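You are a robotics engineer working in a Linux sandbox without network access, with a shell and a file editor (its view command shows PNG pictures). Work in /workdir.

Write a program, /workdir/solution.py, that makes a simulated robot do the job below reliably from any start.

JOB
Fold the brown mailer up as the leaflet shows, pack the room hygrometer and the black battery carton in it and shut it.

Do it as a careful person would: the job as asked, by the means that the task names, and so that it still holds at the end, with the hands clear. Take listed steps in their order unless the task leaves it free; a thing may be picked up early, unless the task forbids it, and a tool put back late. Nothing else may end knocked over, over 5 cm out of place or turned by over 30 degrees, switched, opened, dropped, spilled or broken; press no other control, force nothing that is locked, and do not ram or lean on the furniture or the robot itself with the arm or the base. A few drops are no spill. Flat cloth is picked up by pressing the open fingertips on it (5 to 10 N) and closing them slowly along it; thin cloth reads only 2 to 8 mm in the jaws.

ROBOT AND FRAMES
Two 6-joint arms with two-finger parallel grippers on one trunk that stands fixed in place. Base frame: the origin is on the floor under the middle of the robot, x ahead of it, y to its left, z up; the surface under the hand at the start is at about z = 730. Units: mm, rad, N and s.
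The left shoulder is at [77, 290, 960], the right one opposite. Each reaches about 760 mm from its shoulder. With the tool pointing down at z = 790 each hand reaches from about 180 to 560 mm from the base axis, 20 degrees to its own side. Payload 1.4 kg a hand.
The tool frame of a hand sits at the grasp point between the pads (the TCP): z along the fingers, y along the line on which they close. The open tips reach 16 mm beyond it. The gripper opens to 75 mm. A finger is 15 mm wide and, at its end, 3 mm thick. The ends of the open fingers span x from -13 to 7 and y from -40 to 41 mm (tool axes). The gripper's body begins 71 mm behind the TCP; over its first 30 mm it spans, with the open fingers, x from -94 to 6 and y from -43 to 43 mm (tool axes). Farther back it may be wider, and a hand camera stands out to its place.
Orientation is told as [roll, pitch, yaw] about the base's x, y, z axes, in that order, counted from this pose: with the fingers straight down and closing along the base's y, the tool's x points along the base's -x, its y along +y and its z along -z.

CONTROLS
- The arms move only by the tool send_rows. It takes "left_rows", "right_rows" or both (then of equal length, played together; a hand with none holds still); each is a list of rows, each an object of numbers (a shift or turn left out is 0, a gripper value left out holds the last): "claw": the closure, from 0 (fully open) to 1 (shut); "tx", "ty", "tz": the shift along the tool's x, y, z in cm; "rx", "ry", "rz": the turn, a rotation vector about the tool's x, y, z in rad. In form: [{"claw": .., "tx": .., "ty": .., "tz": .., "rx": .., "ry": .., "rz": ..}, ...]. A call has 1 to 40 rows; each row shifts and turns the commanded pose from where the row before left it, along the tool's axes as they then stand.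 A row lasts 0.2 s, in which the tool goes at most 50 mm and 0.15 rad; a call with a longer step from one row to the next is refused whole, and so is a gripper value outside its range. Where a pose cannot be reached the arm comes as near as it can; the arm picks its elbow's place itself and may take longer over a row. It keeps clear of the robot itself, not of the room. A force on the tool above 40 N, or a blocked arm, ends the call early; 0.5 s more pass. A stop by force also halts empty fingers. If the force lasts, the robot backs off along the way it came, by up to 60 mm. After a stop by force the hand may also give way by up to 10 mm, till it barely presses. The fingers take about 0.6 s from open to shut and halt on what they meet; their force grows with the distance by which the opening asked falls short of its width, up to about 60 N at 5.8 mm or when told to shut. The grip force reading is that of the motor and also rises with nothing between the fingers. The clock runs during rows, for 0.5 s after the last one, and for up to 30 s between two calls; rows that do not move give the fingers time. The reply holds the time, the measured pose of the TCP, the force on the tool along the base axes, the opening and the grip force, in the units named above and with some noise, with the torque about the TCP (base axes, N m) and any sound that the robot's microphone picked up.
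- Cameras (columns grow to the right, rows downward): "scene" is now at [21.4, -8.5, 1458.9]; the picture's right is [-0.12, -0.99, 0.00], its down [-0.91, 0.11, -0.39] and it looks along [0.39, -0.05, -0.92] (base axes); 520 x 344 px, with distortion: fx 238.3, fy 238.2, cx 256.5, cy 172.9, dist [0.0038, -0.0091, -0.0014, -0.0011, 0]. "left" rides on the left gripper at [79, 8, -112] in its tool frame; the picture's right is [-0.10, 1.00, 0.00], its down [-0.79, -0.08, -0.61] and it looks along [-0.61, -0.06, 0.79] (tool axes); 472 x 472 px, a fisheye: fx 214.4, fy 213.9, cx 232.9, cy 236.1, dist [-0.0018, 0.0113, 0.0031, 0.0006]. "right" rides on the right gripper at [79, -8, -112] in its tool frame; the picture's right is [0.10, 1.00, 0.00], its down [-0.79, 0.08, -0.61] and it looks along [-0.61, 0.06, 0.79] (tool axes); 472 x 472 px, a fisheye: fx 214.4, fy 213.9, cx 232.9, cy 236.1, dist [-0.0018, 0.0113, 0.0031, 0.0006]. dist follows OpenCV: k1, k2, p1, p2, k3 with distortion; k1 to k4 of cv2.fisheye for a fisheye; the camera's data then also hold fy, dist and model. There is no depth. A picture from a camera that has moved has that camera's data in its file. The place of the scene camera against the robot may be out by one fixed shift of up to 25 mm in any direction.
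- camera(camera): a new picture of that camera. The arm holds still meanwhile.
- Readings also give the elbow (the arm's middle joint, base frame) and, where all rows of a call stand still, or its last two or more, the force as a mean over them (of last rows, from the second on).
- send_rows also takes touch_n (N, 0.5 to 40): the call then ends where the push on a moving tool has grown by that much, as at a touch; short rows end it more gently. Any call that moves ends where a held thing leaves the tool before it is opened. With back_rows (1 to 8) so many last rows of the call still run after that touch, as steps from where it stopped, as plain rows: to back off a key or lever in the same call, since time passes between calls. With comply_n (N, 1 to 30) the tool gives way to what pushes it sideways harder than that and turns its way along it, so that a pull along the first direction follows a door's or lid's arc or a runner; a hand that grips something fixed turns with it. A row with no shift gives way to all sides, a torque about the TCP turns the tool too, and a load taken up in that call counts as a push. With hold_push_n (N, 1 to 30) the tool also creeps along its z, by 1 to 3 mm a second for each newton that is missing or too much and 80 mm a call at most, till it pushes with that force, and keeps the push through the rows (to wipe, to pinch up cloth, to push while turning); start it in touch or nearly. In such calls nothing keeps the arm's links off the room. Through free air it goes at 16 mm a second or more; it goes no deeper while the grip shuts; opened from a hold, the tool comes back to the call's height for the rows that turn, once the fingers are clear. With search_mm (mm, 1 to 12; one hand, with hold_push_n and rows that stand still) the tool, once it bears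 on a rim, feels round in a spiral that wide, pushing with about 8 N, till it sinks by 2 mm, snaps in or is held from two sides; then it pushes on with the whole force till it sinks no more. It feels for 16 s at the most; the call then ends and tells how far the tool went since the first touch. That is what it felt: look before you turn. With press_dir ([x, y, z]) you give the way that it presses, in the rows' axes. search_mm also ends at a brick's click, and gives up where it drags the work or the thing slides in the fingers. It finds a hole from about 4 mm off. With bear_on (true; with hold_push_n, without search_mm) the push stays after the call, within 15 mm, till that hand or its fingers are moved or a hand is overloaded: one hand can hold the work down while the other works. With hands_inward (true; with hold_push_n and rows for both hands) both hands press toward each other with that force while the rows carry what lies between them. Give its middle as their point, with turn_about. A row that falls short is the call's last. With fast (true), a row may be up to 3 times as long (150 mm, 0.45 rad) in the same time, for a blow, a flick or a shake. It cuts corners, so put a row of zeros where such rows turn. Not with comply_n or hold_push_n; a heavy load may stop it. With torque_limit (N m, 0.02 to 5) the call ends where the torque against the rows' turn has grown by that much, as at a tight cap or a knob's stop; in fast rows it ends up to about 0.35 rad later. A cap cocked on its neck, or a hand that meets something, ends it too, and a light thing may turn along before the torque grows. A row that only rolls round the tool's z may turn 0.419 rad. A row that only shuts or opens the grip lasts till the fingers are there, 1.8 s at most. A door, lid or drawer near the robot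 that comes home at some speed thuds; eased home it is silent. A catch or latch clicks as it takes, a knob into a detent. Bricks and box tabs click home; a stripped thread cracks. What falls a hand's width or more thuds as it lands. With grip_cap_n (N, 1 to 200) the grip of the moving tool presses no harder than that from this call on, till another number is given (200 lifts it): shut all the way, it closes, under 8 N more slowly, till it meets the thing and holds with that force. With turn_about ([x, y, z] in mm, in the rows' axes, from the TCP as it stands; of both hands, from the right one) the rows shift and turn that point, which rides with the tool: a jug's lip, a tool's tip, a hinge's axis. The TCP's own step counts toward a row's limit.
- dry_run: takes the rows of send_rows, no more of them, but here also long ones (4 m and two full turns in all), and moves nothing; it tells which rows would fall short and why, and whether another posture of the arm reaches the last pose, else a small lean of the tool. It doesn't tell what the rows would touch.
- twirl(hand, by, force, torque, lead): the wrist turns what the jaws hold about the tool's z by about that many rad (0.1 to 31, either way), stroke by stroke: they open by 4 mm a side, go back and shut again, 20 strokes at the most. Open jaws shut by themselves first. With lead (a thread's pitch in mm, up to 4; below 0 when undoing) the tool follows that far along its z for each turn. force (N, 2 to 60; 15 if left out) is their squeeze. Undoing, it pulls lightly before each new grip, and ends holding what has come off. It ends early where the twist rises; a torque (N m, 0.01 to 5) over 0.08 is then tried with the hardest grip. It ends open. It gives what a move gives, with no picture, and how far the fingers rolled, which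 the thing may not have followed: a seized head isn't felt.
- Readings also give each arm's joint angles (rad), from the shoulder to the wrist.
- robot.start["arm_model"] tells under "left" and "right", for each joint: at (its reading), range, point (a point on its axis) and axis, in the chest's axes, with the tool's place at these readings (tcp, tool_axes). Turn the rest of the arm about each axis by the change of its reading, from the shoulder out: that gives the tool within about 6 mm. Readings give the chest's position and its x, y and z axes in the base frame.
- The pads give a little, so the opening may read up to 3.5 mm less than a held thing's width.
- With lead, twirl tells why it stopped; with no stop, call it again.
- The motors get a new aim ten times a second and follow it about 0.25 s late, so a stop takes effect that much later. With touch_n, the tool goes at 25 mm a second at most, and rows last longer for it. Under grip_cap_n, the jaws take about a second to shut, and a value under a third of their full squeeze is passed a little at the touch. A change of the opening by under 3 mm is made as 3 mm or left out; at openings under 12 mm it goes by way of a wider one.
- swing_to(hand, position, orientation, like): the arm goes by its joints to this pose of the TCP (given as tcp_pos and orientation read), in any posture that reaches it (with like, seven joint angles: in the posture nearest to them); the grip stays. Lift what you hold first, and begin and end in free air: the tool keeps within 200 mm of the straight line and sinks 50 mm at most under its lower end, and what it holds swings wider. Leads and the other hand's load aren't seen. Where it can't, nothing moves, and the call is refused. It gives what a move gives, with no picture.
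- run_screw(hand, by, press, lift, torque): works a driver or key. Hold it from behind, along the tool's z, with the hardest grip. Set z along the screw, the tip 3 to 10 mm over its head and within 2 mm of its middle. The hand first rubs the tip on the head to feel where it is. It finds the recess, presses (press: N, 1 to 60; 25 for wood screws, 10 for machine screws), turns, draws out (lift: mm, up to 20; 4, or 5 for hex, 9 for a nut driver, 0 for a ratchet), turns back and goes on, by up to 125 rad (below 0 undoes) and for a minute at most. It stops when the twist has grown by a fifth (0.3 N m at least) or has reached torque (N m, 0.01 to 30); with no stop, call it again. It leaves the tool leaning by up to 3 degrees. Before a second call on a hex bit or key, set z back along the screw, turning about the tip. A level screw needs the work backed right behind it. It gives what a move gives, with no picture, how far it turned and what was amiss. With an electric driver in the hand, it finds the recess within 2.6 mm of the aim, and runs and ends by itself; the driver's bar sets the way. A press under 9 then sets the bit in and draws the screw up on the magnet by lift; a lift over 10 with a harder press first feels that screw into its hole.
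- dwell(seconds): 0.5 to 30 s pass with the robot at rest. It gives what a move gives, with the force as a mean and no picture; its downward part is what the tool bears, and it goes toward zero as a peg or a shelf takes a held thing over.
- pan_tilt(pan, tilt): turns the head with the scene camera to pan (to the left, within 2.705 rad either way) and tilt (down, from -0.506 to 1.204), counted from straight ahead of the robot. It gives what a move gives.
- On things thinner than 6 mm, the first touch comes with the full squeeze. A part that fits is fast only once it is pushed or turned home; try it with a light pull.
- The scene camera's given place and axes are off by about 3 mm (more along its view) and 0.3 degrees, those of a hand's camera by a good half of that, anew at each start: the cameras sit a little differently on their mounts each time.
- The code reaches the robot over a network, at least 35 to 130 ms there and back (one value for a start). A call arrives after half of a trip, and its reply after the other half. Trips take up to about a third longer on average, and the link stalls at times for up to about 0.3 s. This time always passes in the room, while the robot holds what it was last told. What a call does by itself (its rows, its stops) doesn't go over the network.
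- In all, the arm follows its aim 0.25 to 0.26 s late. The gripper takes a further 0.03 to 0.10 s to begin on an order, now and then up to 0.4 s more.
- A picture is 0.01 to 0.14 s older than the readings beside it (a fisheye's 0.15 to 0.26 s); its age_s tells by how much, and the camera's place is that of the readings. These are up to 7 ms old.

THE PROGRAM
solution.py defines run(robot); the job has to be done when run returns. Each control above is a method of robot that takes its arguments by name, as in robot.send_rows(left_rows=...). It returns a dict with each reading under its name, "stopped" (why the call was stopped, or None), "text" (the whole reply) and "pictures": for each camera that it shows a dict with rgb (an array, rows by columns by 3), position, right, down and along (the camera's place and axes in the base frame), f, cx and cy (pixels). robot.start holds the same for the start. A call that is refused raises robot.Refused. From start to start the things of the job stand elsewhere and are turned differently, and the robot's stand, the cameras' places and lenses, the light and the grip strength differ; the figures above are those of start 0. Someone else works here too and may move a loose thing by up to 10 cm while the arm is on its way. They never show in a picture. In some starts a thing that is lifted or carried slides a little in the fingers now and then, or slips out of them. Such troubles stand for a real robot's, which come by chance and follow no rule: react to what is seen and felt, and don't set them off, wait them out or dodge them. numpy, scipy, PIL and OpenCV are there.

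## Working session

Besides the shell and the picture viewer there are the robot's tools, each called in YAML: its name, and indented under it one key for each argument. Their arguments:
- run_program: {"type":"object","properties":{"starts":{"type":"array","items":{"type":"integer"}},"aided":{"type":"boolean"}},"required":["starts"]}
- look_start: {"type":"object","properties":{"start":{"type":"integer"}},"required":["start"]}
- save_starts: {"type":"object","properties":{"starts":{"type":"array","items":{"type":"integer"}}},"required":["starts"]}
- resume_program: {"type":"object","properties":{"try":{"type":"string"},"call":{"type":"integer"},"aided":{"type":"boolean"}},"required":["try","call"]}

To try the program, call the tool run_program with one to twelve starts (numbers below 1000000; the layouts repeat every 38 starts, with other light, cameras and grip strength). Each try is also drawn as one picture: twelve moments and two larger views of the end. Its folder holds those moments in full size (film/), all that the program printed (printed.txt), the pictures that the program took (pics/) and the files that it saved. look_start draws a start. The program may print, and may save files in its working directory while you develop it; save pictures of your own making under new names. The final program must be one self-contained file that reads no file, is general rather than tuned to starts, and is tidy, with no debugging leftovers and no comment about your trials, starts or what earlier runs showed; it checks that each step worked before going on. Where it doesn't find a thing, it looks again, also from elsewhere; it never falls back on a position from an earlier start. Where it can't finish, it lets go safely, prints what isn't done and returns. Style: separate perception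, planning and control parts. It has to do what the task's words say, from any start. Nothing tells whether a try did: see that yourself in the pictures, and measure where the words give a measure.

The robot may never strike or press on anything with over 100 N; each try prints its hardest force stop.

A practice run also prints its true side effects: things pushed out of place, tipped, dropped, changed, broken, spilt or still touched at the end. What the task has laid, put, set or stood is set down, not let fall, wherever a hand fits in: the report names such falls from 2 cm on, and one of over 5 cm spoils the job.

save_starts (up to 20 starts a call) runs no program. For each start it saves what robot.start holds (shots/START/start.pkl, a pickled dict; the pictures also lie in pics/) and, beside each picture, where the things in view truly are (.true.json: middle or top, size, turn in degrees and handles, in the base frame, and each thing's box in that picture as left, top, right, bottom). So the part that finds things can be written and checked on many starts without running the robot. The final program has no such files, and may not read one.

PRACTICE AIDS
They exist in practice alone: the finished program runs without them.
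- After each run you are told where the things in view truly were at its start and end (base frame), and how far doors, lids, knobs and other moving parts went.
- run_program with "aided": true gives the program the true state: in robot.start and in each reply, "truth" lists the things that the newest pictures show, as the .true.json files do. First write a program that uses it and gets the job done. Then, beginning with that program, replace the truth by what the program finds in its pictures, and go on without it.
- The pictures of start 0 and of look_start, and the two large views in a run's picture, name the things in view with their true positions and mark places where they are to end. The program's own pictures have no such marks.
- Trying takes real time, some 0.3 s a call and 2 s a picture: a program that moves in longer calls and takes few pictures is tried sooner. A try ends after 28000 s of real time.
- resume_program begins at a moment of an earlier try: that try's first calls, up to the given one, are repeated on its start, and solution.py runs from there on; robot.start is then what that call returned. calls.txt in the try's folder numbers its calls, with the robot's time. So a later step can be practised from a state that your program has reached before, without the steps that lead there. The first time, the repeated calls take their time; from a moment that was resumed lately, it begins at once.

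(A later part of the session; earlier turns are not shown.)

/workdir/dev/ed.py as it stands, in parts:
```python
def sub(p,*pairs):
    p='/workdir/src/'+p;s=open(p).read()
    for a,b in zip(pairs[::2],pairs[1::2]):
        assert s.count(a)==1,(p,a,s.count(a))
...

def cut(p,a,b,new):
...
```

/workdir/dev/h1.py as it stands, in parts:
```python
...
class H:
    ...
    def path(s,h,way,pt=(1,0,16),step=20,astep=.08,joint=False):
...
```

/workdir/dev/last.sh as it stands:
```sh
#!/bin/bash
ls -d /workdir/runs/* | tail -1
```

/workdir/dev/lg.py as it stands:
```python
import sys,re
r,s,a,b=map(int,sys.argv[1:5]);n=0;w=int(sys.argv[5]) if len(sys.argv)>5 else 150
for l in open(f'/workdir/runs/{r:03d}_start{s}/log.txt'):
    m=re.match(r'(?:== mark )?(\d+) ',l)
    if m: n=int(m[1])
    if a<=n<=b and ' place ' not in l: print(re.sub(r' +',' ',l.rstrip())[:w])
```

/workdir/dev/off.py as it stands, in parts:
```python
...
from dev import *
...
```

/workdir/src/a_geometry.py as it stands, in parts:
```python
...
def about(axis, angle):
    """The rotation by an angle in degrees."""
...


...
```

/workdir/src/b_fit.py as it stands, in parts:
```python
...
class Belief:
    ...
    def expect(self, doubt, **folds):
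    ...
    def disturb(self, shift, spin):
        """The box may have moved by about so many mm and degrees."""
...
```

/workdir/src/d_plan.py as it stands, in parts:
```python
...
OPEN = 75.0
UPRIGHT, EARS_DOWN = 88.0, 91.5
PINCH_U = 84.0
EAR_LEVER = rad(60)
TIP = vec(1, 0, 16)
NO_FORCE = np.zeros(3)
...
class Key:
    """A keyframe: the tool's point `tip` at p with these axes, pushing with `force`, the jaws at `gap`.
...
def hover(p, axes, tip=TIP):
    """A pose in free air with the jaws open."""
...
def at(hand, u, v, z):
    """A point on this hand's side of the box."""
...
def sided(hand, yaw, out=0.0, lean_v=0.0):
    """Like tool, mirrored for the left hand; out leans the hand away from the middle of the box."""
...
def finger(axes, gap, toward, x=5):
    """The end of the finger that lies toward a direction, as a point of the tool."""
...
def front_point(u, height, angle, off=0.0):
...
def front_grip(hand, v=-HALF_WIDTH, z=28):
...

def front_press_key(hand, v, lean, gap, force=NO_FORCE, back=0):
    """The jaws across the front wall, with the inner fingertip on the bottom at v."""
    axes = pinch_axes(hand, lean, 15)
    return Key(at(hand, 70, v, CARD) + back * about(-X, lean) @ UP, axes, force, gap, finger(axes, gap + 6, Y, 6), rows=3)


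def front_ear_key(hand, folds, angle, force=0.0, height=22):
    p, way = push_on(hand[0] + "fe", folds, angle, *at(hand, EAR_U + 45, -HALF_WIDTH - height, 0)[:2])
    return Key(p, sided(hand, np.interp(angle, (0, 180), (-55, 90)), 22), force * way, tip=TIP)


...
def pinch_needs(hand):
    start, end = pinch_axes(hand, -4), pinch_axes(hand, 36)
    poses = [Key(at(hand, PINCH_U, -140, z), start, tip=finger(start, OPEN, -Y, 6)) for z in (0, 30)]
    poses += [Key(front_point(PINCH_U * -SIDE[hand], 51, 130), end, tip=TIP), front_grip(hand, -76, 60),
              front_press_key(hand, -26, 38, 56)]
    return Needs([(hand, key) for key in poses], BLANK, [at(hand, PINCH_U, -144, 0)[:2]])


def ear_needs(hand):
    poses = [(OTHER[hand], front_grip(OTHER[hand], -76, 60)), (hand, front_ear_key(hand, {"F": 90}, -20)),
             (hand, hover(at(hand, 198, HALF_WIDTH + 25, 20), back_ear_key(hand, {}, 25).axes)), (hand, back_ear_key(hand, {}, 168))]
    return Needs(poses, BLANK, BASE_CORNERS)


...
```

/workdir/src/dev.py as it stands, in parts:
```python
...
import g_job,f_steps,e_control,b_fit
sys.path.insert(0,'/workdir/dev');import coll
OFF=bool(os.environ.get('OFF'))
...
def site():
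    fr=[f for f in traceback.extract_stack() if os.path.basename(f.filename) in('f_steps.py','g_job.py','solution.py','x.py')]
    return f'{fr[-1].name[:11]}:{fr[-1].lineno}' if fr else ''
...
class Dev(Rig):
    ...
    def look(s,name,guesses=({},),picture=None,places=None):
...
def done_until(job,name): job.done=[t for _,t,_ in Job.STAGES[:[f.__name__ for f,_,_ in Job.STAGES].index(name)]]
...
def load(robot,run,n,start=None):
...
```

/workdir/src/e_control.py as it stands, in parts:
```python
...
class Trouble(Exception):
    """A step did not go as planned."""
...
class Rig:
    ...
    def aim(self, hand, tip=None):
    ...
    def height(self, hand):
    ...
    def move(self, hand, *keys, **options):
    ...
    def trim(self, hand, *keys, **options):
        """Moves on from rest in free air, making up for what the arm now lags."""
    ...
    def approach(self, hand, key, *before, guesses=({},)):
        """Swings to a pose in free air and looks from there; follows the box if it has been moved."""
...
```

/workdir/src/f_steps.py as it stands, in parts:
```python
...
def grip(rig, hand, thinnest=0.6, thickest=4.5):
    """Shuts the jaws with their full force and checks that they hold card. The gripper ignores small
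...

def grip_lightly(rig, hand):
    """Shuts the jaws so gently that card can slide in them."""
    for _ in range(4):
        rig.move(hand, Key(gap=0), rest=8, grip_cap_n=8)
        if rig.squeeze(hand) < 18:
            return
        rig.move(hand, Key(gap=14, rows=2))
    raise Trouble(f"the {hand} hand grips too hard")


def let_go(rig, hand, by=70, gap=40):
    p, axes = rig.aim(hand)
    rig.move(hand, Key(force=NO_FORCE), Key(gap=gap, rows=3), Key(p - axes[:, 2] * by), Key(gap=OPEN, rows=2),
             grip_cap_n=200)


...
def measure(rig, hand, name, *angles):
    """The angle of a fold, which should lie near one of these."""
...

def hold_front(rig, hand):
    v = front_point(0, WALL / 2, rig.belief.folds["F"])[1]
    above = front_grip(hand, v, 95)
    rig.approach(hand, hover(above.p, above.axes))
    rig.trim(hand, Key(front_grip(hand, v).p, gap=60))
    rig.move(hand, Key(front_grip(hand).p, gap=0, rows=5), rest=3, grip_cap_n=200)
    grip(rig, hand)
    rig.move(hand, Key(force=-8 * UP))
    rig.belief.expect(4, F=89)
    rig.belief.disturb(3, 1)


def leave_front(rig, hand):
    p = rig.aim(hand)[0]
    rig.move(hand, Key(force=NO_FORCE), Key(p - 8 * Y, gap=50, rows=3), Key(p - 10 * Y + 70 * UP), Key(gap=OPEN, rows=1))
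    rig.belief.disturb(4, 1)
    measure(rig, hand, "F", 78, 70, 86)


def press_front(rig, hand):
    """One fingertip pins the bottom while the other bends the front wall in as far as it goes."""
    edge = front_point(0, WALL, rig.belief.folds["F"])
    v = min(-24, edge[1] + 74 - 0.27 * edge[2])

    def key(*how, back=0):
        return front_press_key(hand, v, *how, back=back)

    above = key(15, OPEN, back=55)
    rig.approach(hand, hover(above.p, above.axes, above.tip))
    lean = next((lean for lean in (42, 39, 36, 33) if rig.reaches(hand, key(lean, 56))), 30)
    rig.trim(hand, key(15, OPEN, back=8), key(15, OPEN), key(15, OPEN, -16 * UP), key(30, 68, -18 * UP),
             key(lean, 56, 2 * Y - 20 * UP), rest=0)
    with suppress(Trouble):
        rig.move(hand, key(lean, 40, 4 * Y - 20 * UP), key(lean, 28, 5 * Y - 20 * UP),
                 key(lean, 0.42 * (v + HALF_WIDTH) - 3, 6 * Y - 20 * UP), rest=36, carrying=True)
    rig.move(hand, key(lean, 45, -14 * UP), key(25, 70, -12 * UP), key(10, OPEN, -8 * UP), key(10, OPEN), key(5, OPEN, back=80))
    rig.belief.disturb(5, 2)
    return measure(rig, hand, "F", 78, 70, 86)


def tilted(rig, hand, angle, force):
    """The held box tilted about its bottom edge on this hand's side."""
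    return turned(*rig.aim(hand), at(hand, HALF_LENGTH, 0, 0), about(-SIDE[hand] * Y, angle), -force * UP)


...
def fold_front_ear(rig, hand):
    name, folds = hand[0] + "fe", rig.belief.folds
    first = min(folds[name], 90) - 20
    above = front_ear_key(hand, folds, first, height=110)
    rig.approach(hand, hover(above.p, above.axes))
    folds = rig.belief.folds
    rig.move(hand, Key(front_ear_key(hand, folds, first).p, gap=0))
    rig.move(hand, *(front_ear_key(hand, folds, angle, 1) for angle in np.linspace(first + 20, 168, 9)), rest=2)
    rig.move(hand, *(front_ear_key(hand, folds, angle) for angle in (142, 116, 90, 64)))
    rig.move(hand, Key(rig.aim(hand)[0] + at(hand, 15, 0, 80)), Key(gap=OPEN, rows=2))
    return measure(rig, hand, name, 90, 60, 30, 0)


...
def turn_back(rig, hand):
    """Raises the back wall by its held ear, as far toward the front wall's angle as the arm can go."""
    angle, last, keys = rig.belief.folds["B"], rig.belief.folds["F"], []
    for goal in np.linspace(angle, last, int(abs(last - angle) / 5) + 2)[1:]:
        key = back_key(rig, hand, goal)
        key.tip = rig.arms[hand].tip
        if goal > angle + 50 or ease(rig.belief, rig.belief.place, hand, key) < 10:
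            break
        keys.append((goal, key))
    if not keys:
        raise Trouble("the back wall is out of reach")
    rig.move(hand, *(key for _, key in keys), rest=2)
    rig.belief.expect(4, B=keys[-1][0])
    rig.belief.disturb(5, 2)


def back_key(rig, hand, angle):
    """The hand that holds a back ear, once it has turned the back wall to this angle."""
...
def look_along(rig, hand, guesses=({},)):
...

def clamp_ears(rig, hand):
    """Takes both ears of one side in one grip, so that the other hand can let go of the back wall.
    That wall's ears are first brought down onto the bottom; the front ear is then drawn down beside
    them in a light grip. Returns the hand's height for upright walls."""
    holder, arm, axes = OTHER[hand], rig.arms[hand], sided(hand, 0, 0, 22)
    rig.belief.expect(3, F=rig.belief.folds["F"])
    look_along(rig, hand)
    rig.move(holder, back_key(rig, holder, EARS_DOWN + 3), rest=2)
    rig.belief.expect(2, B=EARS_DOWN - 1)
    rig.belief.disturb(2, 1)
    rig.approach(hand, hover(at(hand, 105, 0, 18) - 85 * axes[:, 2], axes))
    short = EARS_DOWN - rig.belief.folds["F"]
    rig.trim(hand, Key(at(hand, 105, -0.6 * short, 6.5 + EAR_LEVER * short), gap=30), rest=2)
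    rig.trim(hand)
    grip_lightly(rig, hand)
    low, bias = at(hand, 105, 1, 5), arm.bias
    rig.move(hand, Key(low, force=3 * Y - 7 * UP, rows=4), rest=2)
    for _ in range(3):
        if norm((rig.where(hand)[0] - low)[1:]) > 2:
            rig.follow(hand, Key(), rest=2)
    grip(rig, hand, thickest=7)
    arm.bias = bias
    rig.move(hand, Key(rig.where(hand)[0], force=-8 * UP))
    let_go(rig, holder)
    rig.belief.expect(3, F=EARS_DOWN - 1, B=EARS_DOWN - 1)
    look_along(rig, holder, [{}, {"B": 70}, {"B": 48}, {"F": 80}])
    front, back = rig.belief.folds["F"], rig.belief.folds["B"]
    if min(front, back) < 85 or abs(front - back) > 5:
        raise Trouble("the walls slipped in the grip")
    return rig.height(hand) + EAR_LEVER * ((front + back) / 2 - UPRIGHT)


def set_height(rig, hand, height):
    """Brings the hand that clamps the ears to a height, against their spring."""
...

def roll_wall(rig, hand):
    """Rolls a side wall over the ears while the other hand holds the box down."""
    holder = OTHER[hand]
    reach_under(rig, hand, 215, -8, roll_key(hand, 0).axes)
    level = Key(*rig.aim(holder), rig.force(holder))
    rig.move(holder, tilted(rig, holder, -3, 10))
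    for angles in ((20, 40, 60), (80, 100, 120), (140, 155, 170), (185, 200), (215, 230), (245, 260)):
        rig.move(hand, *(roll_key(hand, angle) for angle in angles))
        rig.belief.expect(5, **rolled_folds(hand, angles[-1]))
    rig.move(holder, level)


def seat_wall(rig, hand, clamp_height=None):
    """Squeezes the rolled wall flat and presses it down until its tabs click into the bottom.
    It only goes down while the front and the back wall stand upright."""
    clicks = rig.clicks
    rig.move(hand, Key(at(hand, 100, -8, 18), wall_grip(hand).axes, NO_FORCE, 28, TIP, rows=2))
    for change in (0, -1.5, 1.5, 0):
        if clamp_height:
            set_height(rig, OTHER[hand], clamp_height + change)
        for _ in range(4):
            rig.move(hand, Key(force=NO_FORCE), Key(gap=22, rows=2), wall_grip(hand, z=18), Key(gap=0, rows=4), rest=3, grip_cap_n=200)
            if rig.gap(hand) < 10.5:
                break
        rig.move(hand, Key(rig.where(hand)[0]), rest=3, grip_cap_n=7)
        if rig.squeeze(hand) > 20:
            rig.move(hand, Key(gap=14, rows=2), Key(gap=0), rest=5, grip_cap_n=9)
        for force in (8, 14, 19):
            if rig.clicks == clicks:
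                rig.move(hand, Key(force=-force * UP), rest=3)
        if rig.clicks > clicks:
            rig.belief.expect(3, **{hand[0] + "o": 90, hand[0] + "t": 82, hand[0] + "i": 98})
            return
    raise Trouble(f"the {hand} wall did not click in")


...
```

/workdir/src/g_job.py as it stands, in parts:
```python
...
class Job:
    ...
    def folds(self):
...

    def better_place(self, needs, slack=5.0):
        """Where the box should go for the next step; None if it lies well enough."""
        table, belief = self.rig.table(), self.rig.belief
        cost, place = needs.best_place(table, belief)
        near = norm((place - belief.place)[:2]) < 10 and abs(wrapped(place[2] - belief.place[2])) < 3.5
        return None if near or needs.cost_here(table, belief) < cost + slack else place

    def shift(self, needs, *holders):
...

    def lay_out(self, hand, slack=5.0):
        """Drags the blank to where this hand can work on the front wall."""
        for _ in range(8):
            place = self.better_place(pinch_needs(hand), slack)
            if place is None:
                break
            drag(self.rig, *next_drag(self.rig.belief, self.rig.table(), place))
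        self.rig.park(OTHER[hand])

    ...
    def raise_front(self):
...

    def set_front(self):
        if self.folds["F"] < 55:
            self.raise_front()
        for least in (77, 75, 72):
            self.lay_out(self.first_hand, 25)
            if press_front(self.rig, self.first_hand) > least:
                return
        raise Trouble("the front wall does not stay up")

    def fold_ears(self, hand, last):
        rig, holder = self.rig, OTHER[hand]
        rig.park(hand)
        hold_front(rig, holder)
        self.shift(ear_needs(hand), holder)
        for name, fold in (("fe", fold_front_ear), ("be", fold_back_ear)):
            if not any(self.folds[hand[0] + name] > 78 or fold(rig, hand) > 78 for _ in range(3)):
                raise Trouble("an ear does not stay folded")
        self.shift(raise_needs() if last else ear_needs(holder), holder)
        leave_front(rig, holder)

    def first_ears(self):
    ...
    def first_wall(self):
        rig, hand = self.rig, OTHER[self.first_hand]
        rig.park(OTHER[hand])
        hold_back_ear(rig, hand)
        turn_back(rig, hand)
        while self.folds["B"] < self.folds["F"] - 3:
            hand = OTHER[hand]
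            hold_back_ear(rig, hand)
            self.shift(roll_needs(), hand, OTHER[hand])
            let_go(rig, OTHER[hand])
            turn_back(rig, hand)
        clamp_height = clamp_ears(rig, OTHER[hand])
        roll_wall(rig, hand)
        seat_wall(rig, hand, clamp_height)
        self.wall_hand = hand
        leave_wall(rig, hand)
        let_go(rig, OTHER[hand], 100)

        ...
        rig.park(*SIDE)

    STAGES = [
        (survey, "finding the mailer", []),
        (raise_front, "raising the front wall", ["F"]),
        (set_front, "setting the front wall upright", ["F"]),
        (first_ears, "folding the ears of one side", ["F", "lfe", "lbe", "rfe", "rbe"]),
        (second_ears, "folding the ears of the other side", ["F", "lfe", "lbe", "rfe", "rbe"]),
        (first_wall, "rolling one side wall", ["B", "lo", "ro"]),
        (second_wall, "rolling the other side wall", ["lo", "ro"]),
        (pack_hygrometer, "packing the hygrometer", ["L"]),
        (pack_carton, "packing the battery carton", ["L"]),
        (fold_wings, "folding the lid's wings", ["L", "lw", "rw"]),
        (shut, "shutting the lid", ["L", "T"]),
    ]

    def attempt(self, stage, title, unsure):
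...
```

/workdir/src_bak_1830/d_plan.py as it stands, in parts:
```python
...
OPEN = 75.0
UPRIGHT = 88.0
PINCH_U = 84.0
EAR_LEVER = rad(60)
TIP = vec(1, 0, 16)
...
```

```bash
cd /workdir && python3 dev/lg.py 106 29 148 164 170; python3 dev/lg.py 106 29 190 208 200; python3 dev/lg.py 106 16 179 190 200; cat dev/ed.py
```

```text
148 LOOK r q0.54 c1 n109 s40,40,40 tip 69,-78,100 box-1,7,2,y-0 F~79(80)/0.7
== mark 148 first_wall 314,40,-90 t304
149 first_wall:94 l -440,-39,241 e0,0,1 F1,1,-1 g75 box-1,7,2,y-0
150 hold_back_e:274 r 112,91,82 e1,0,-2 F3,-5,0 g75 box-1,7,2,y-0
151 LOOK r q0.56 c5 n133 tip 116,90,84 box1,6,2,y-0
152 hold_back_e:276 r 105,89,44 e1,-2,0 F4,-5,0 g10 box1,6,2,y-0 rbe=86
153 grip:18 r 105,89,44 e0,-2,1 F4,-4,1 g2/56 box4,6,2,y-0 rbe=93
154 hold_back_e:279 r 105,90,42 e0,0,-2 F-3,5,12 g2/56 box4,6,2,y-0
155 turn_back:294 r 103,44,46 e-2,-5,-1 F-2,-1,9 g2/56 box4,6,1,y-0 B=49
156 hold_back_e:274 l -106,49,88 e3,-1,-1 F0,-3,1 g75 box4,6,1,y-0
157 LOOK l q0.63 c3 n115 tip -111,48,89 box-1,3,1,y-1 B~49(49) rbe~92(93)
158 hold_back_e:276 l -107,49,48 e-2,-1,1 F-2,-3,1 g10 box-1,3,1,y-1
159 grip:18 l -103,50,48 e2,-1,1 F-1,-3,1 g2/56 box-2,3,2,y-1 lbe=93
160 hold_back_e:279 l -103,51,46 e2,1,-1 F0,-1,11 g2/55 box-2,3,1,y-1
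161 carry:132 l -104,84,46 e2,-1,-1 F1,-1,12 g2/56 r 98,67,44 e0,-6,-2 F0,-3,11 g2/56 box-3,33,1,y-2
162 LOOK l q0.58 c1 n91 tip -103,52,47 box0,4,1,y-1 lbe~92(92)
163 let_go:35 r 97,2,101 e0,-2,-1 F-2,2,0 g75 box0,4,2,y-1 rbe=83
164 turn_back:294 l -102,28,36 e3,-2,1 F0,0,8 g2/56 box0,4,1,y-1 B=78
== mark 164 clamp_ears 347,40,-90 t338
190 LOOK s q0.67 c0 n122 at 345,41,-91 box0,6,2,y0 F~93(80) B~40(43)/0.6 ro~-1(0)/0.6 rt~1(0)/0.4 ri~1(0)/0.6 lo~1(0)/0.6 lt~1(1)/0.4 li~1(0)/0.7
191 overlook:73 l -107,-48,208 e2,-1,-2 F-1,0,1 g75 box0,6,2,y0
192 LOOK l q0.61 c1 n119 s63,45,55,62,62 tip -110,-49,209 box-3,5,2,y0 F~93(80) B~42(43)/0.6 rt~1(0)/0.6 ri~1(0)/0.6 lt~0(1)/0.5 li~-0(0)/0.6
192 LOOK l q0.61 c0 n119 s63,63,53,40,39 tip -111,-49,209 box-3,5,2,y0 F~93(80) rt~1(0)/0.6 ri~1(0)/0.6 lo~1(0)/0.6 lt~-0(1)/0.5 li~-0(0)/0.6
193 take_stock:91 l -439,-84,238 e1,0,-1 F1,-2,-2 g75 box-3,5,2,y0
194 overlook:73 r 111,-41,208 e0,2,-2 F2,-2,-1 g75 box-3,5,2,y0
195 LOOK r q0.55 c4 n118 s42,22,36,42,41 tip 114,-43,209 box-1,4,2,y0 F~92(80) B~42(43)/0.5 rt~2(0)/0.5 ri~1(0)/0.6 lt~1(1)/0.5 li~0(0)/0.6
195 LOOK r q0.56 c1 n118 s46,45,27,18,23 tip 114,-43,208 box-1,4,2,y0 F~92(80) ro~-4(0)/0.4 rt~5(0)/0.5 ri~2(0)/0.6 lt~1(1)/0.5 li~0(0)/0.6
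196 take_stock:91 r 519,-67,239 e-1,0,-1 F-2,-3,-1 g75 box-1,4,2,y0
== mark 196 first_wall 347,40,-91 t410
197 first_wall:94 l -438,-84,238 e1,1,-2 F0,-2,-2 g75 box-1,4,2,y0
198 hold_back_e:274 r 101,58,86 e-7,2,-4 F2,-5,0 g75 box-1,4,2,y0
199 LOOK r q0.55 c2 n126 tip 103,59,86 box0,4,2,y0 F~92(80) ro~-4(0) rt~5(0)/0.6 ri~2(0)/0.5 lt~0(1)/0.3 li~1(0)/0.6
200 hold_back_e:276 r 110,53,51 e5,-3,3 F4,-5,1 g10 box0,4,2,y0
201 grip:18 r 108,54,52 e3,-2,3 F3,-3,0 g2/56 box10,1,2,y2 rbe=94
202 hold_back_e:279 r 109,55,49 e4,-1,1 F-1,1,11 g2/56 box10,1,2,y2
203 turn_back:294 r 107,17,28 e2,-7,1 r-2,2,-2 F0,-1,8 g2/56 box10,2,1,y2 B=87
204 hold_back_e:274 l -125,40,77 e-20,14,8 r4,3,5 F-7,1,4 g74 box53,-6,1,y11 B=89 lw=-99 rbe=110 [carton 308,-72,8,y76]
205 LOOK l q0.22 BAD c4 n60 tip -125,40,77 box53,-6,1,y11 F~92(79) B~88(89) rbe~91(110) ro~-4(0) rt~5(0)/0.0 ri~2(0)/0.0 lt~0(1)/0.2 li~1(0)/0.1 lw~0(-99)/0.2
205 LOOK l q0.20 BAD c1 n57 tip -125,40,77 box53,-6,1,y11 F~92(79) B~88(89) rbe~91(110) ro~-4(0) rt~5(0)/0.0 ri~2(0)/0.0 lt~0(1)/0.2 li~1(0)/0.2 lw~0(-99)/0.0
206 LOOK s q0.66 c4 n83 at 336,-13,-80 box0,4,1,y-0 F~92(79) B~90(89) rbe~91(110) ro~-4(0) rt~5(0)/0.3 ri~2(0)/0.6 lt~1(1)/0.3 li~1(0)/0.7 lw~0(-99)/0.0
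206 LOOK l q0.50 c4 n41 tip -165,89,77 box0,8,1,y-0 F~92(79) rbe~91(110) ro~-4(0) rt~5(0)/0.0 ri~2(0)/0.0 lt~0(1)/0.0 li~2(0)/0.6 lw~0(-99)/0.2
207 hold_back_e:274 l -144,61,79 e-40,36,10 r3,2,4 F-3,0,0 g75 box31,-1,2,y6 lw=-94 rbe=122 ['left hand out of reach, approached as far as the arm can: row 4 (row 4: the arm would meet the other arm; 
!! Trouble in rolling one side wall: stopped in row 5 (left hand): the arm was blocked; the commanded pose is now the measured one ['first_wall:99', 'hold_back_ear:274', 'approach:268', 'move:194']
208 let_go:35 l -141,22,124 e-3,-4,-4 F-1,1,-2 g75 box31,-2,2,y8 L=-3 lw=-53 rbe=125 ['the left forearm leant on something, up to 5 N']
179 turn_back:294 r 102,28,35 e-2,-1,2 F0,-1,9 g2/57 box5,3,2,y1 B=78
== mark 179 clamp_ears 383,5,-93 t372
180 look_along:306 l -160,-22,117 e0,-2,-3 F-1,-3,-1 g75 box5,3,1,y1
181 LOOK l q0.69 c2 n79 tip -162,-15,118 box3,6,1,y-0 B~78(78) rbe~92(94) rt~3(0)/0.0 ri~2(0)/0.0 lt~1(1)/0.3 li~-1(0)/0.7
182 clamp_ears:316 r 100,22,28 e-3,0,7 r-2,2,-1 F1,0,6 g2/58 box3,7,2,y1 B=92 ['stopped in row 6 (right hand): the arm was blocked; the comm']
183 clamp_ears:316 l -162,-12,119 e1,1,-2 F-1,-3,0 g75 r 100,20,25 e-4,-2,3 r-2,2,-1 F3,-2,22 g2/58 box3,7,2,y1
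184 clamp_ears:319 l -106,-34,94 e-1,-2,-3 F1,2,-1 g75 box2,6,2,y1
185 LOOK l q0.67 c5 n75 tip -110,-31,93 box0,7,2,y-0 rt~3(0)/0.0 ri~0(0)/0.7 lt~1(1)/0.2 li~-1(0)/0.7
186 clamp_ears:321 l -104,-9,21 e1,-1,1 F-2,-2,1 g30 box0,7,2,y-0
187 clamp_ears:322 l -104,-7,21 e1,1,0 F1,0,1 g30 box0,7,2,y-0
188 grip_lightl:26 l -104,-7,21 e1,1,0 F-1,-2,3 g2/28 box0,7,2,y-0 lfe=91
189 grip_lightl:29 l -104,-7,21 e1,1,0 F-1,-2,1 g13 box0,7,2,y-0
190 grip_lightl:26 l -104,-7,20 e1,1,0 F-1,-1,3 g3/10 box0,7,2,y-0
def sub(p,*pairs):
    p='/workdir/src/'+p;s=open(p).read()
    for a,b in zip(pairs[::2],pairs[1::2]):
        assert s.count(a)==1,(p,a,s.count(a))
        s=s.replace(a,b)
    open(p,'w').write(s)

def cut(p,a,b,new):
    p='/workdir/src/'+p;s=open(p).read();assert s.count(a)==1,a;i=s.index(a);j=s.index(b,i) if b else len(s);open(p,'w').write(s[:i]+new+s[j:])
```

```bash
cd /workdir && cat > /tmp/e1.py <<'EOF'
import sys; sys.path.insert(0,'/workdir/dev')
from ed import sub, cut
cut('d_plan.py','def front_press_key','def front_ear_key','''def pin_key(hand):
    return Key(at(hand, 90, 92, CARD), sided(hand, 90, 20), tip=TIP)


def front_push_key(hand, angle, force=0.0):
    """The near fingertip of the open jaws behind the front wall, at the end pushing mostly down."""
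    axes, way = sided(hand, 90, 26), about(-X, angle + 12) @ about(X, 180) @ -UP
    return Key(front_point(-68 * SIDE[hand], FRONT_LEVER, angle, -CARD / 2), axes, force * way, OPEN, finger(axes, OPEN, -Y, 6), rows=3)


''')
sub('d_plan.py','UPRIGHT, EARS_DOWN = 88.0, 91.5\nPINCH_U = 84.0\nEAR_LEVER = rad(60)\n','UPRIGHT = 88.0\nPINCH_U, FRONT_LEVER = 84.0, 50.0\n',
 'way = sided(hand, 90, 26), about(-X, angle + 12) @ about(X, 180) @ -UP','way = sided(hand, 90, 26), about(-X, angle + 12) @ UP',
 '''front_grip(hand, -76, 60),
              front_press_key(hand, -26, 38, 56)]''','''front_grip(hand, -92, 60)]''',
 '''(hand, front_ear_key(hand, {"F": 90}, -20)),''','''(hand, front_ear_key(hand, {"F": 90}, -24)),''')
cut('f_steps.py','def grip_lightly','def let_go','')
cut('f_steps.py','def press_front','def tilted','''def pin_blank(rig, hand):
    key = pin_key(hand)
    rig.approach(hand, hover(key.p + 90 * UP, key.axes))
    rig.trim(hand, Key(key.p + 8 * UP, gap=40), Key(key.p, rows=2), Key(force=-20 * UP), rest=2)


def press_front(rig, hand, goal):
    """Bends the front wall in to an angle while the other hand pins the blank and watches.
    Returns the angle to which the wall springs back."""
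    upright, edge = front_push_key(hand, 90), front_point(0, WALL, min(rig.belief.folds["F"], 90))
    start = upright.p + (edge[1] + HALF_WIDTH - 10) * Y
    rig.approach(hand, hover(start + 40 * UP, upright.axes, upright.tip))
    rig.trim(hand, Key(start), *(front_push_key(hand, *how) for how in ((90, 1), (105, 2), (120, 3), (132, 4), (140, 7))), rest=2)
    rig.belief.disturb(3, 1)
    rig.belief.expect(4, F=138, lfe=-6, rfe=-6)
    rig.look(OTHER[hand])
    low = rig.height(hand) - (goal - rig.belief.folds["F"]) * rad(FRONT_LEVER) * 0.8
    for step in range(1, 10):
        if rig.height(hand) > low + 0.6:
            rig.move(hand, front_push_key(hand, 140 + 2 * step, 7 + 1.5 * step), rest=2)
    rig.move(hand, *(front_push_key(hand, angle) for angle in (130, 115, 100, 85)), Key(start), Key(start + 45 * UP))
    rig.belief.disturb(4, 2)
    rig.belief.expect(8, lfe=-10, rfe=-10)
    return measure(rig, hand, "F", 86, 79)


''')
cut('f_steps.py','def clamp_ears','def roll_wall','''def clamp_ears(rig, hand):
    """Takes both ears of one side in one grip, with the fingertips standing on the bottom,
    so that the other hand can let go of the back wall."""
    holder, axes, spot = OTHER[hand], sided(hand, 0, 0, 22), at(hand, 105, 2, CARD)
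    rig.belief.expect(3, F=rig.belief.folds["F"])
    look_along(rig, hand)
    for _ in range(3):
        if abs(rig.belief.folds["B"] - UPRIGHT) > 1.2:
            rig.move(holder, back_key(rig, holder, UPRIGHT), rest=2)
            rig.belief.disturb(1, 0.5)
            measure(rig, hand, "B", UPRIGHT)
    rig.approach(hand, hover(spot + 15 * UP - 85 * axes[:, 2], axes))
    rig.trim(hand, Key(spot + 12 * UP, gap=40), rest=2)
    rig.look(hand)
    rig.trim(hand, Key(spot + 5 * UP, gap=16, rows=3), Key(spot, force=-4 * UP, rows=2), rest=2)
    grip(rig, hand, thickest=7)
    rig.move(hand, Key(force=-10 * UP))
    let_go(rig, holder)
    rig.belief.expect(3, F=rig.belief.folds["F"], B=UPRIGHT)
    look_along(rig, holder, [{}, {"B": 70}, {"B": 48}])
    if rig.belief.folds["B"] < 84:
        raise Trouble("the back wall slipped in the grip")


''')
sub('f_steps.py','def seat_wall(rig, hand, clamp_height=None):','def seat_wall(rig, hand):',
'''    for change in (0, -1.5, 1.5, 0):
        if clamp_height:
            set_height(rig, OTHER[hand], clamp_height + change)
''','''    for _ in range(3):
''','first = min(folds[name], 90) - 20','first = min(folds[name], 90) - 17',
'angle, last, keys = rig.belief.folds["B"], rig.belief.folds["F"], []','angle, last, keys = rig.belief.folds["B"], UPRIGHT, []',
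'''as far toward the front wall's angle as the arm can go''','''as far toward upright as the arm can go''',
'''    measure(rig, hand, "F", 78, 70, 86)


def pin_blank''','''    measure(rig, hand, "F", rest, rest + 6, rest - 6)


def pin_blank''','def leave_front(rig, hand):','def leave_front(rig, hand, rest):',
'''    p = rig.aim(hand)[0]
    rig.move(hand, Key(force=NO_FORCE), Key(p - 8 * Y, gap=50, rows=3), Key(p - 10 * Y + 70 * UP), Key(gap=OPEN, rows=1))''',
'''    p = rig.aim(hand)[0] + (front_point(0, WALL / 2, rest)[1] + HALF_WIDTH) * Y
    rig.move(hand, Key(force=NO_FORCE), Key(p, gap=60, rows=3), Key(p + 70 * UP), Key(gap=OPEN, rows=1))''',
'''def hold_front(rig, hand):
    v = front_point(0, WALL / 2, rig.belief.folds["F"])[1]''','''def hold_front(rig, hand):
    """Holds the blank by its front wall. Returns the angle at which that wall stood by itself."""
    rest = rig.belief.folds["F"]
    v = front_point(0, WALL / 2, rest)[1]''',
'''    rig.belief.expect(4, F=89)
    rig.belief.disturb(3, 1)
''','''    rig.belief.expect(4, F=89)
    rig.belief.disturb(3, 1)
    return rest
''')
cut('g_job.py','    def set_front','    def fold_ears','''    def set_front(self):
        rig = self.rig
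        if self.folds["F"] < 55:
            self.raise_front()
        hand, goal = self.first_hand, 146
        if self.better_place(ear_needs(OTHER[hand])) is not None:
            rest = hold_front(rig, hand)
            self.shift(ear_needs(OTHER[hand]), hand)
            leave_front(rig, hand, rest)
        pin_blank(rig, OTHER[hand])
        for _ in range(4):
            rest = press_front(rig, hand, goal)
            if rest > UPRIGHT - 3:
                return let_go(rig, OTHER[hand], 90)
            goal += min(6, (UPRIGHT - 1 - rest) / 0.65)
        raise Trouble("the front wall does not stay upright")

''')
sub('g_job.py','        hold_front(rig, holder)\n','        rest = hold_front(rig, holder)\n','leave_front(rig, holder)\n','leave_front(rig, holder, rest)\n',
'while self.folds["B"] < self.folds["F"] - 3:','while self.folds["B"] < UPRIGHT - 10:',
'''        clamp_height = clamp_ears(rig, OTHER[hand])
        roll_wall(rig, hand)
        seat_wall(rig, hand, clamp_height)''','''        clamp_ears(rig, OTHER[hand])
        roll_wall(rig, hand)
        seat_wall(rig, hand)''','["B", "lo", "ro"]','["F", "B", "lo", "ro"]',
'def lay_out(self, hand, slack=5.0):','def lay_out(self, hand):','place = self.better_place(pinch_needs(hand), slack)','place = self.better_place(pinch_needs(hand))',
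'def better_place(self, needs, slack=5.0):','def better_place(self, needs):','< cost + slack else','< cost + 5 else')
EOF
python3 /tmp/e1.py && grep -n "EARS_DOWN\|EAR_LEVER\|set_height\|front_press_key" src/*.py; python3 -c "
import sys; sys.path.insert(0,'src')
from d_plan import *
for a in (90,140): k=front_push_key('left',a,1); print(k.p,k.force)
"; V=1 PC=6 CL=8 timeout 500 python3 dev/off.py 16 29 2>&1 | cut -c1-160 | grep -v better_plac | head -90
```

```text
[-68.  -67.9  51.4] [ 0.          0.9781476  -0.20791169]
[-68.        -29.0976805  34.6118427] [ 0.          0.46947156 -0.88294759]
# 16
== survey 0,0,0
== raise_front 425,52,-199
   raise_front:58 place 400,20,-90 cost 0+0 here 425,52,-199 0+408 edge 193
   raise_front:58 place 400,20,-90 cost 0+0 here 425,52,-199 0+408 edge 193
drag:103 clear -3,125,31 0,-148,0 147,144,0
==   pinch_front 400,20,-90
==   pinch_front 400,20,-90
== set_front 400,20,-90
==   press_front 400,20,-90
== first_ears 400,20,-90
== second_ears 400,20,-90
== first_wall 390,20,-90
==   clamp_ears 390,20,-90
==   roll_wall 390,20,-90
==   seat_wall 390,20,-90
== second_wall 390,20,-90
==   roll_wall 390,20,-90
==   seat_wall 390,20,-90
== pack_hygrometer 390,20,-90
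==   put_in 390,20,-90
== pack_carton 390,20,-90
==   put_in 390,20,-90
== fold_wings 390,20,-90
==   fold_wing 390,20,-90
==   fold_wing 390,20,-90
== shut 390,20,-90
==   crease_tuck 390,20,-90
==   wedge_tuck 390,20,-90
leave_wing:516 clear 44,48,1 -247,-3,135
==   close_lid 390,20,-90
!! The mailer is folded, packed and shut. 
END 243 ro=0 rt=0 rfe=-0 ri=0 rw=0 rbe=0 F=0 L=0 B=-0 T=-0 lw=0 lo=0
# 29
== survey 0,0,0
== raise_front 273,132,-64
   raise_front:58 place 310,80,-120 cost 0+10 here 273,132,-64 36+316 edge 113
   raise_front:58 place 320,-20,-65 cost 7+9 here 273,132,-64 0+156 edge 113
==   pinch_front 310,80,-120
==   pinch_front 310,80,-120
== set_front 310,80,-120
carry:122 clear -3,477,27 26,-57,28
leave_front:188 clear 4,444,46 -72,-77,98
==   press_front 320,20,-85
== first_ears 320,20,-85
hold_front:180 clear -1,480,47 -72,-67,28
reach_under:231 clear 5,245,35 -77,-67,33
reach_under:233 clear 4,193,43 -72,-67,28
carry:122 clear 7,466,49 -78,-60,28
== second_ears 320,20,-90
fold_front_:242 clear 5,129,35 -143,-91,23
== first_wall 320,20,-90
carry:122 PANEL -1 body L -125,81,47 85,80,47
==   clamp_ears 350,40,-90
==   roll_wall 350,40,-90
==   seat_wall 350,40,-90
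== second_wall 350,40,-90
==   roll_wall 350,40,-90
==   seat_wall 350,40,-90
carry:122 PANEL -1 body L -105,22,14
== pack_hygrometer 380,40,-90
==   put_in 380,40,-90
== pack_carton 380,40,-90
==   put_in 380,40,-90
== fold_wings 380,40,-90
==   fold_wing 380,40,-90
==   fold_wing 380,40,-90
== shut 380,40,-90
hold_wing:506 clear 34,173,1 -97,-5,134
==   crease_tuck 380,40,-90
==   wedge_tuck 380,40,-90
leave_wing:516 clear 32,48,1 -247,-3,135
==   close_lid 380,40,-90
!! The mailer is folded, packed and shut. 
END 249 rfe=-0 ro=0 rt=0 ri=0 F=0 lbe=0 rbe=0 lt=0 lo=0 lw=0 li=0 B=-0
```

```bash
cd /workdir && cat > solution.py <<'EOF'
import sys; sys.path.insert(0,'/workdir/src')
from dev import *
@guard
def run(robot):
    job=load(robot,106,67,16); done_until(job,'set_front'); del Job.STAGES[7:]; job.run()
EOF
```

```text
(no output)
```

resume_program:
  try: "106_start16"
  call: 67
  aided: true

```text
start 16: the program ran to its end; ended at 432 s after 150 calls; force stops 0; side effects: none; picture: runs/109_start16/film.png
truly, at the start (base frame, mm): brown mailer middle [425.0, 52.0, 731.0], turned 161.0 degrees; room hygrometer middle [396.0, 329.0, 740.0], turned -5.0 degrees; brown mailer inside top [423.0, 49.0, 733.0], turned 161.0 degrees; black battery carton middle [415.0, -328.0, 738.0], turned 134.0 degrees; brown mailer right outer wall middle [292.0, 97.0, 731.0], turned to 0.0 degrees (shut 90.0, open 0.0); brown mailer right wall top middle [259.0, 108.0, 731.0], turned to 0.0 degrees (shut 90.0, open 0.0); brown mailer right front ear middle [328.0, 187.0, 731.0], turned to -0.0 degrees (shut 90.0, open 0.0); brown mailer right inner wall middle [226.0, 119.0, 731.0], turned to 0.0 degrees (shut 90.0, open 0.0); brown mailer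 right lid wing middle [248.0, -95.0, 731.0], turned to 0.0 degrees (shut 90.0, open 0.0); brown mailer right back ear middle [266.0, 4.0, 731.0], turned to 0.0 degrees (shut 90.0, open 0.0); brown mailer front wall middle [456.0, 145.0, 731.0], turned to 0.0 degrees (shut 90.0, open 0.0); brown mailer lid middle [362.0, -132.0, 731.0], turned to 0.0 degrees (shut 90.0, open 0.0); brown mailer back wall middle [393.0, -41.0, 731.0], turned to -0.0 degrees (shut 90.0, open 0.0); brown mailer tuck flap middle [333.0, -220.0, 731.0], turned to -0.0 degrees (shut 90.0, open 0.0); brown mailer left lid wing middle [476.0, -172.0, 731.0], turned to 0.0 degrees (shut 90.0, open 0.0); brown mailer left outer wall middle [557.0, 7.0, 731.0], turned to 0.0 degrees (shut 90.0, open 0.0)
truly, at the end (base frame, mm): brown mailer middle [394.0, 8.0, 731.0], turned -92.0 degrees; room hygrometer middle [396.0, 329.0, 740.0], turned -5.0 degrees; brown mailer inside top [398.0, 8.0, 733.0], turned -92.0 degrees; black battery carton middle [415.0, -328.0, 738.0], turned 134.0 degrees; brown mailer right wall top middle [390.0, -97.0, 795.0], turned to 80.2 degrees (shut 90.0, open 0.0); brown mailer left wall top middle [398.0, 113.0, 795.0], turned to 80.7 degrees (shut 90.0, open 0.0); brown mailer left lid wing middle [468.0, 126.0, 861.0], turned to 1.3 degrees (shut 90.0, open 0.0); brown mailer right lid wing middle [458.0, -115.0, 861.0], turned to 1.2 degrees (shut 90.0, open 0.0); brown mailer right inner wall middle [390.0, -93.0, 765.0], turned to 99.0 degrees (shut 90.0, open 0.0); brown mailer right outer wall middle [389.0, -100.0, 763.0], turned to 89.6 degrees (shut 90.0, open 0.0); brown mailer right front ear middle [352.0, -96.0, 762.0], turned to 89.6 degrees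 (shut 90.0, open 0.0); brown mailer left inner wall middle [398.0, 109.0, 765.0], turned to 98.5 degrees (shut 90.0, open 0.0); brown mailer left outer wall middle [398.0, 116.0, 763.0], turned to 89.6 degrees (shut 90.0, open 0.0); brown mailer left front ear middle [361.0, 115.0, 762.0], turned to 89.6 degrees (shut 90.0, open 0.0); brown mailer lid middle [464.0, 5.0, 859.0], turned to -0.8 degrees (shut 90.0, open 0.0); brown mailer front wall middle [327.0, 11.0, 763.0], turned to 88.9 degrees (shut 90.0, open 0.0)
truly, parts that move: brown mailer right outer wall turns from 90 (shut) to 0 (open) degrees: 0 at the start, 0 to 90.4 on the way, 89.6 at the end; brown mailer right wall top turns from 90 (shut) to 0 (open) degrees: 0 at the start, 0 to 98.9 on the way, 80.2 at the end; brown mailer right front ear turns from 90 (shut) to 0 (open) degrees: -0 at the start, -23.4 to 162.7 on the way, 89.6 at the end; brown mailer right inner wall turns from 90 (shut) to 0 (open) degrees: 0 at the start, 0 to 107.5 on the way, 99 at the end; brown mailer right lid wing turns from 90 (shut) to 0 (open) degrees: 0 at the start, 0 to 1.3 on the way, 1.2 at the end; brown mailer right back ear turns from 90 (shut) to 0 (open) degrees: 0 at the start, 0 to 166.7 on the way, 89.6 at the end; brown mailer front wall turns from 90 (shut) to 0 (open) degrees: 0 at the start, 0 to 146.9 on the way, 88.9 at the end; brown mailer lid turns from 90 (shut) to 0 (open) degrees: 0 at the start, -1.4 to 0.1 on the way, -0.8 at the end
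```

```bash
cd /workdir; L=$(sh dev/last.sh)/log.txt; grep '!!\|EXC\|END\|== mark' $L | cut -c1-200; awk '/mark.*set_front/,/mark.*first_ears/' $L | cut -c1-150;  awk '/mark.*clamp_ears/,/mark.*second_wall/' $L | cut -c1-150 | head -60
```

```text
== mark 67 set_front 378,9,-92 t130
== mark 70   press_front 378,10,-91 t137
== mark 82 first_ears 375,8,-92 t160
== mark 107 second_ears 383,10,-92 t211
== mark 132 first_wall 382,13,-92 t264
== mark 146   clamp_ears 388,6,-92 t299
== mark 160   roll_wall 384,10,-93 t324
== mark 175   seat_wall 384,10,-93 t351
== mark 187 second_wall 386,9,-92 t378
== mark 191   roll_wall 387,8,-92 t384
== mark 206   seat_wall 386,7,-92 t410
!! The mailer is folded, packed and shut. 
END 217 ro=90 rt=80 rfe=90 ri=99 rw=1 rbe=90 F=89 L=-1 B=89 T=0 lw=1 lo=90 lbe=90 lfe=90 lt=81 li=98
== mark 67 set_front 378,9,-92 t130
   better_plac:20 place 380,0,-90 cost 0+0 here 378,9,-92 0+0 edge 175
68 pin_blank:195 r 89,90,92 e-1,-2,-1 F2,-5,1 g75 box4,5,2,y-0   
69 LOOK r q0.66 c1 n133 tip 90,88,92 box5,5,2,y-1 
70 pin_blank:196 r 93,86,-3 e3,-6,-6 F-1,1,23 g40 box5,5,2,y-1   
== mark 70   press_front 378,10,-91 t137
71 press_front:204 l -70,-103,89 e-2,-1,-2 F-2,-2,0 g75 box5,5,2,y-1   
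72 LOOK l q0.63 c3 n121 tip -70,-100,90 box4,5,2,y-1 
73 press_front:205 l -68,-28,36 e0,1,1 F0,-6,8 g75 box4,5,1,y-1 F=138 lfe=-3 rfe=-3  
74 LOOK r q0.66 c4 n93 tip 90,94,4 box4,8,1,y-0  F~137(138) rfe~-3(-3) lfe~-6(-3)
75 press_front:212 l -68,-25,34 e0,3,1 F0,-4,9 g75 box4,8,1,y-0 lfe=-6 rfe=-6  
76 press_front:212 l -68,-24,33 e0,3,1 F-2,-5,10 g75 box4,8,1,y-0 F=142 lfe=-10 rfe=-10  
77 press_front:212 l -68,-23,31 e0,3,1 F-1,-6,12 g75 box4,8,1,y-0 F=144 lfe=-14 rfe=-14  
78 press_front:212 l -68,-22,30 e0,3,1 F0,-5,14 g75 box4,8,1,y-0 lfe=-19 rfe=-19  
79 press_front:212 l -68,-21,28 e0,3,1 F0,-5,17 g75 box4,8,1,y-0 F=147 lfe=-23 rfe=-23  
80 press_front:213 l -66,-102,97 e2,0,0 F0,1,-2 g75 box4,8,2,y-0 F=86 lfe=-8 rfe=-8  
81 LOOK l q0.65 c1 n108 s68,67 tip -67,-103,97 box3,8,2,y-0  F~85(86)/0.9 rfe~-9(-8)/0.6 lfe~-9(-8)/0.8
82 let_go:25 r 121,100,95 e3,2,1 F-1,1,-2 g75 box3,8,2,y-0   
== mark 82 first_ears 375,8,-92 t160
== mark 146   clamp_ears 388,6,-92 t299
147 look_along:304 r 161,-22,119 e0,-2,-1 F0,-4,0 g75 box-1,2,1,y-1   
148 LOOK r q0.65 c1 n88 tip 162,-15,120 box0,6,1,y-1  B~86(86) lbe~92(93)
149 clamp_ears:315 l -100,25,27 e5,-2,1 r-1,-3,1 F0,-1,7 g2/57 box0,6,1,y-1 B=88  
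150 LOOK r q0.65 c0 n88 tip 162,-15,120 box0,6,1,y-1  B~88(88)/0.0
151 clamp_ears:318 r 107,-29,97 e2,0,1 F0,0,1 g75 box0,6,1,y-1   
152 LOOK r q0.69 c7 n77 tip 111,-28,96 box2,7,1,y-0 
153 clamp_ears:319 r 105,0,14 e0,-2,-1 F2,-3,2 g40 box2,7,1,y-0   
154 LOOK r q0.62 c2 n43 tip 105,0,13 box2,7,1,y-0 
155 clamp_ears:321 r 106,-1,3 e1,-3,0 F0,-2,10 g16 box2,7,1,y-0   
156 grip:18 r 103,0,3 e-2,-2,1 F1,-4,9 g2/58 box2,7,1,y-0 rbe=91 rfe=91  
157 clamp_ears:323 r 103,-2,2 e-2,-4,-1 F-1,-1,15 g2/58 box2,7,1,y-0   
158 let_go:25 l -99,-10,85 e0,2,2 F1,3,0 g75 box2,7,1,y-0 lbe=90  
159 look_along:304 l -161,-21,119 e-1,-1,-2 F0,-4,0 g75 box2,7,1,y-0   
160 LOOK l q0.70 c4 n65 s50,26,17 tip -157,-23,120 box3,6,1,y-0 
== mark 160   roll_wall 384,10,-93 t324
161 reach_under:227 l -263,-10,52 e-1,-2,-2 F0,0,1 g75 box3,6,1,y-0   
162 LOOK l q0.67 c3 n62 tip -261,-10,53 box3,6,1,y-0 
163 reach_under:228 l -264,-7,46 e1,1,1 F2,-2,1 g0/40 box3,6,1,y-0   
164 reach_under:230 l -269,-9,23 e1,-1,1 F1,-2,1 g0/39 box3,6,1,y-0   
165 reach_under:231 r 105,0,5 e-1,-2,2 F-2,0,6 g2/58 box4,7,16,y-0,t8 ro=8  
166 reach_under:232 l -214,-9,11 e1,-1,0 F-2,3,-2 g0/39 box4,7,16,y-0,t8   
167 reach_under:233 r 103,0,2 e-2,-2,0 F2,-3,13 g2/58 box3,8,2,y-0 li=6 lo=12 lt=6 ro=1  
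168 roll_wall:336 r 102,-1,2 e-3,-3,0 F4,-5,14 g2/58 box3,8,1,y-0   
169 roll_wall:338 l -178,-8,95 e3,0,2 F-1,3,-2 g11 box3,8,1,y-0 li=8 lo=48 lt=8  
170 roll_wall:338 l -81,-14,114 e2,-6,1 F-3,1,3 g64 box3,8,1,y-0 li=13 lo=90 lt=18  
171 roll_wall:338 l -57,-13,68 e-2,-5,-8 F1,0,3 g75 box3,8,1,y-0 lo=88 lt=82  
172 roll_wall:338 l -58,-12,47 e-2,-4,-1 F0,-1,2 g63 box3,8,1,y-0 li=19 lt=99  
173 roll_wall:338 l -66,-9,33 e3,-1,4 F-2,-4,3 g41 box3,8,1,y-0 li=42  
174 roll_wall:338 l -84,-8,24 e8,0,6 r-1,-3,0 F-4,-3,3 g22/34 box3,8,1,y-0 li=67 lt=95  
175 roll_wall:340 r 104,1,3 e-1,-1,0 F-2,3,10 g2/58 box3,8,2,y-0   
== mark 175   seat_wall 384,10,-93 t351
176 seat_wall:347 l -92,-8,23 e8,0,5 F-1,-3,2 g28 box3,8,1,y-0 li=63  
177 seat_wall:350 l -100,-8,24 e5,0,6 F1,3,0 g9/39 box3,8,1,y-0 li=107 lo=90 lt=73  
178 seat_wall:353 l -99,-8,26 e0,0,2 F0,-1,-3 g9/39 box3,8,2,y-0   
179 seat_wall:355 l -99,-7,27 e0,1,3 F-1,0,1 g9/32 box3,8,2,y-0 li=102 lt=78  
180 seat_wall:358 l -99,-9,25 e1,-1,1 F-1,0,12 g9/32 box3,8,1,y-0   
181 seat_wall:358 l -99,-9,25 e0,-1,1 F-1,1,18 g9/32 box3,8,1,y-0   
182 seat_wall:358 l -99,-10,24 e0,-2,0 F-2,1,23 g9/32 box3,8,1,y-0   
183 seat_wall:350 l -101,-10,19 e4,-2,1 F0,-2,4 g9/43 box3,8,1,y-0 lt=80  ['heard: click, click']
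184 seat_wall:353 l -99,-11,19 e2,-1,0 F0,2,0 g9/9 box3,8,1,y-0   
185 leave_wall:374 l -102,-8,112 e3,0,2 F0,-1,-1 g75 box3,8,2,y-0 li=100  
186 LOOK l q0.79 c3 n47 tip -105,-8,109 box1,6,2,y-1 
187 let_go:25 r 104,-38,98 e1,0,3 F0,0,-1 g75 box1,6,1,y-1 F=88 rbe=88 rfe=86  
== mark 187 second_wall 386,9,-92 t378
```

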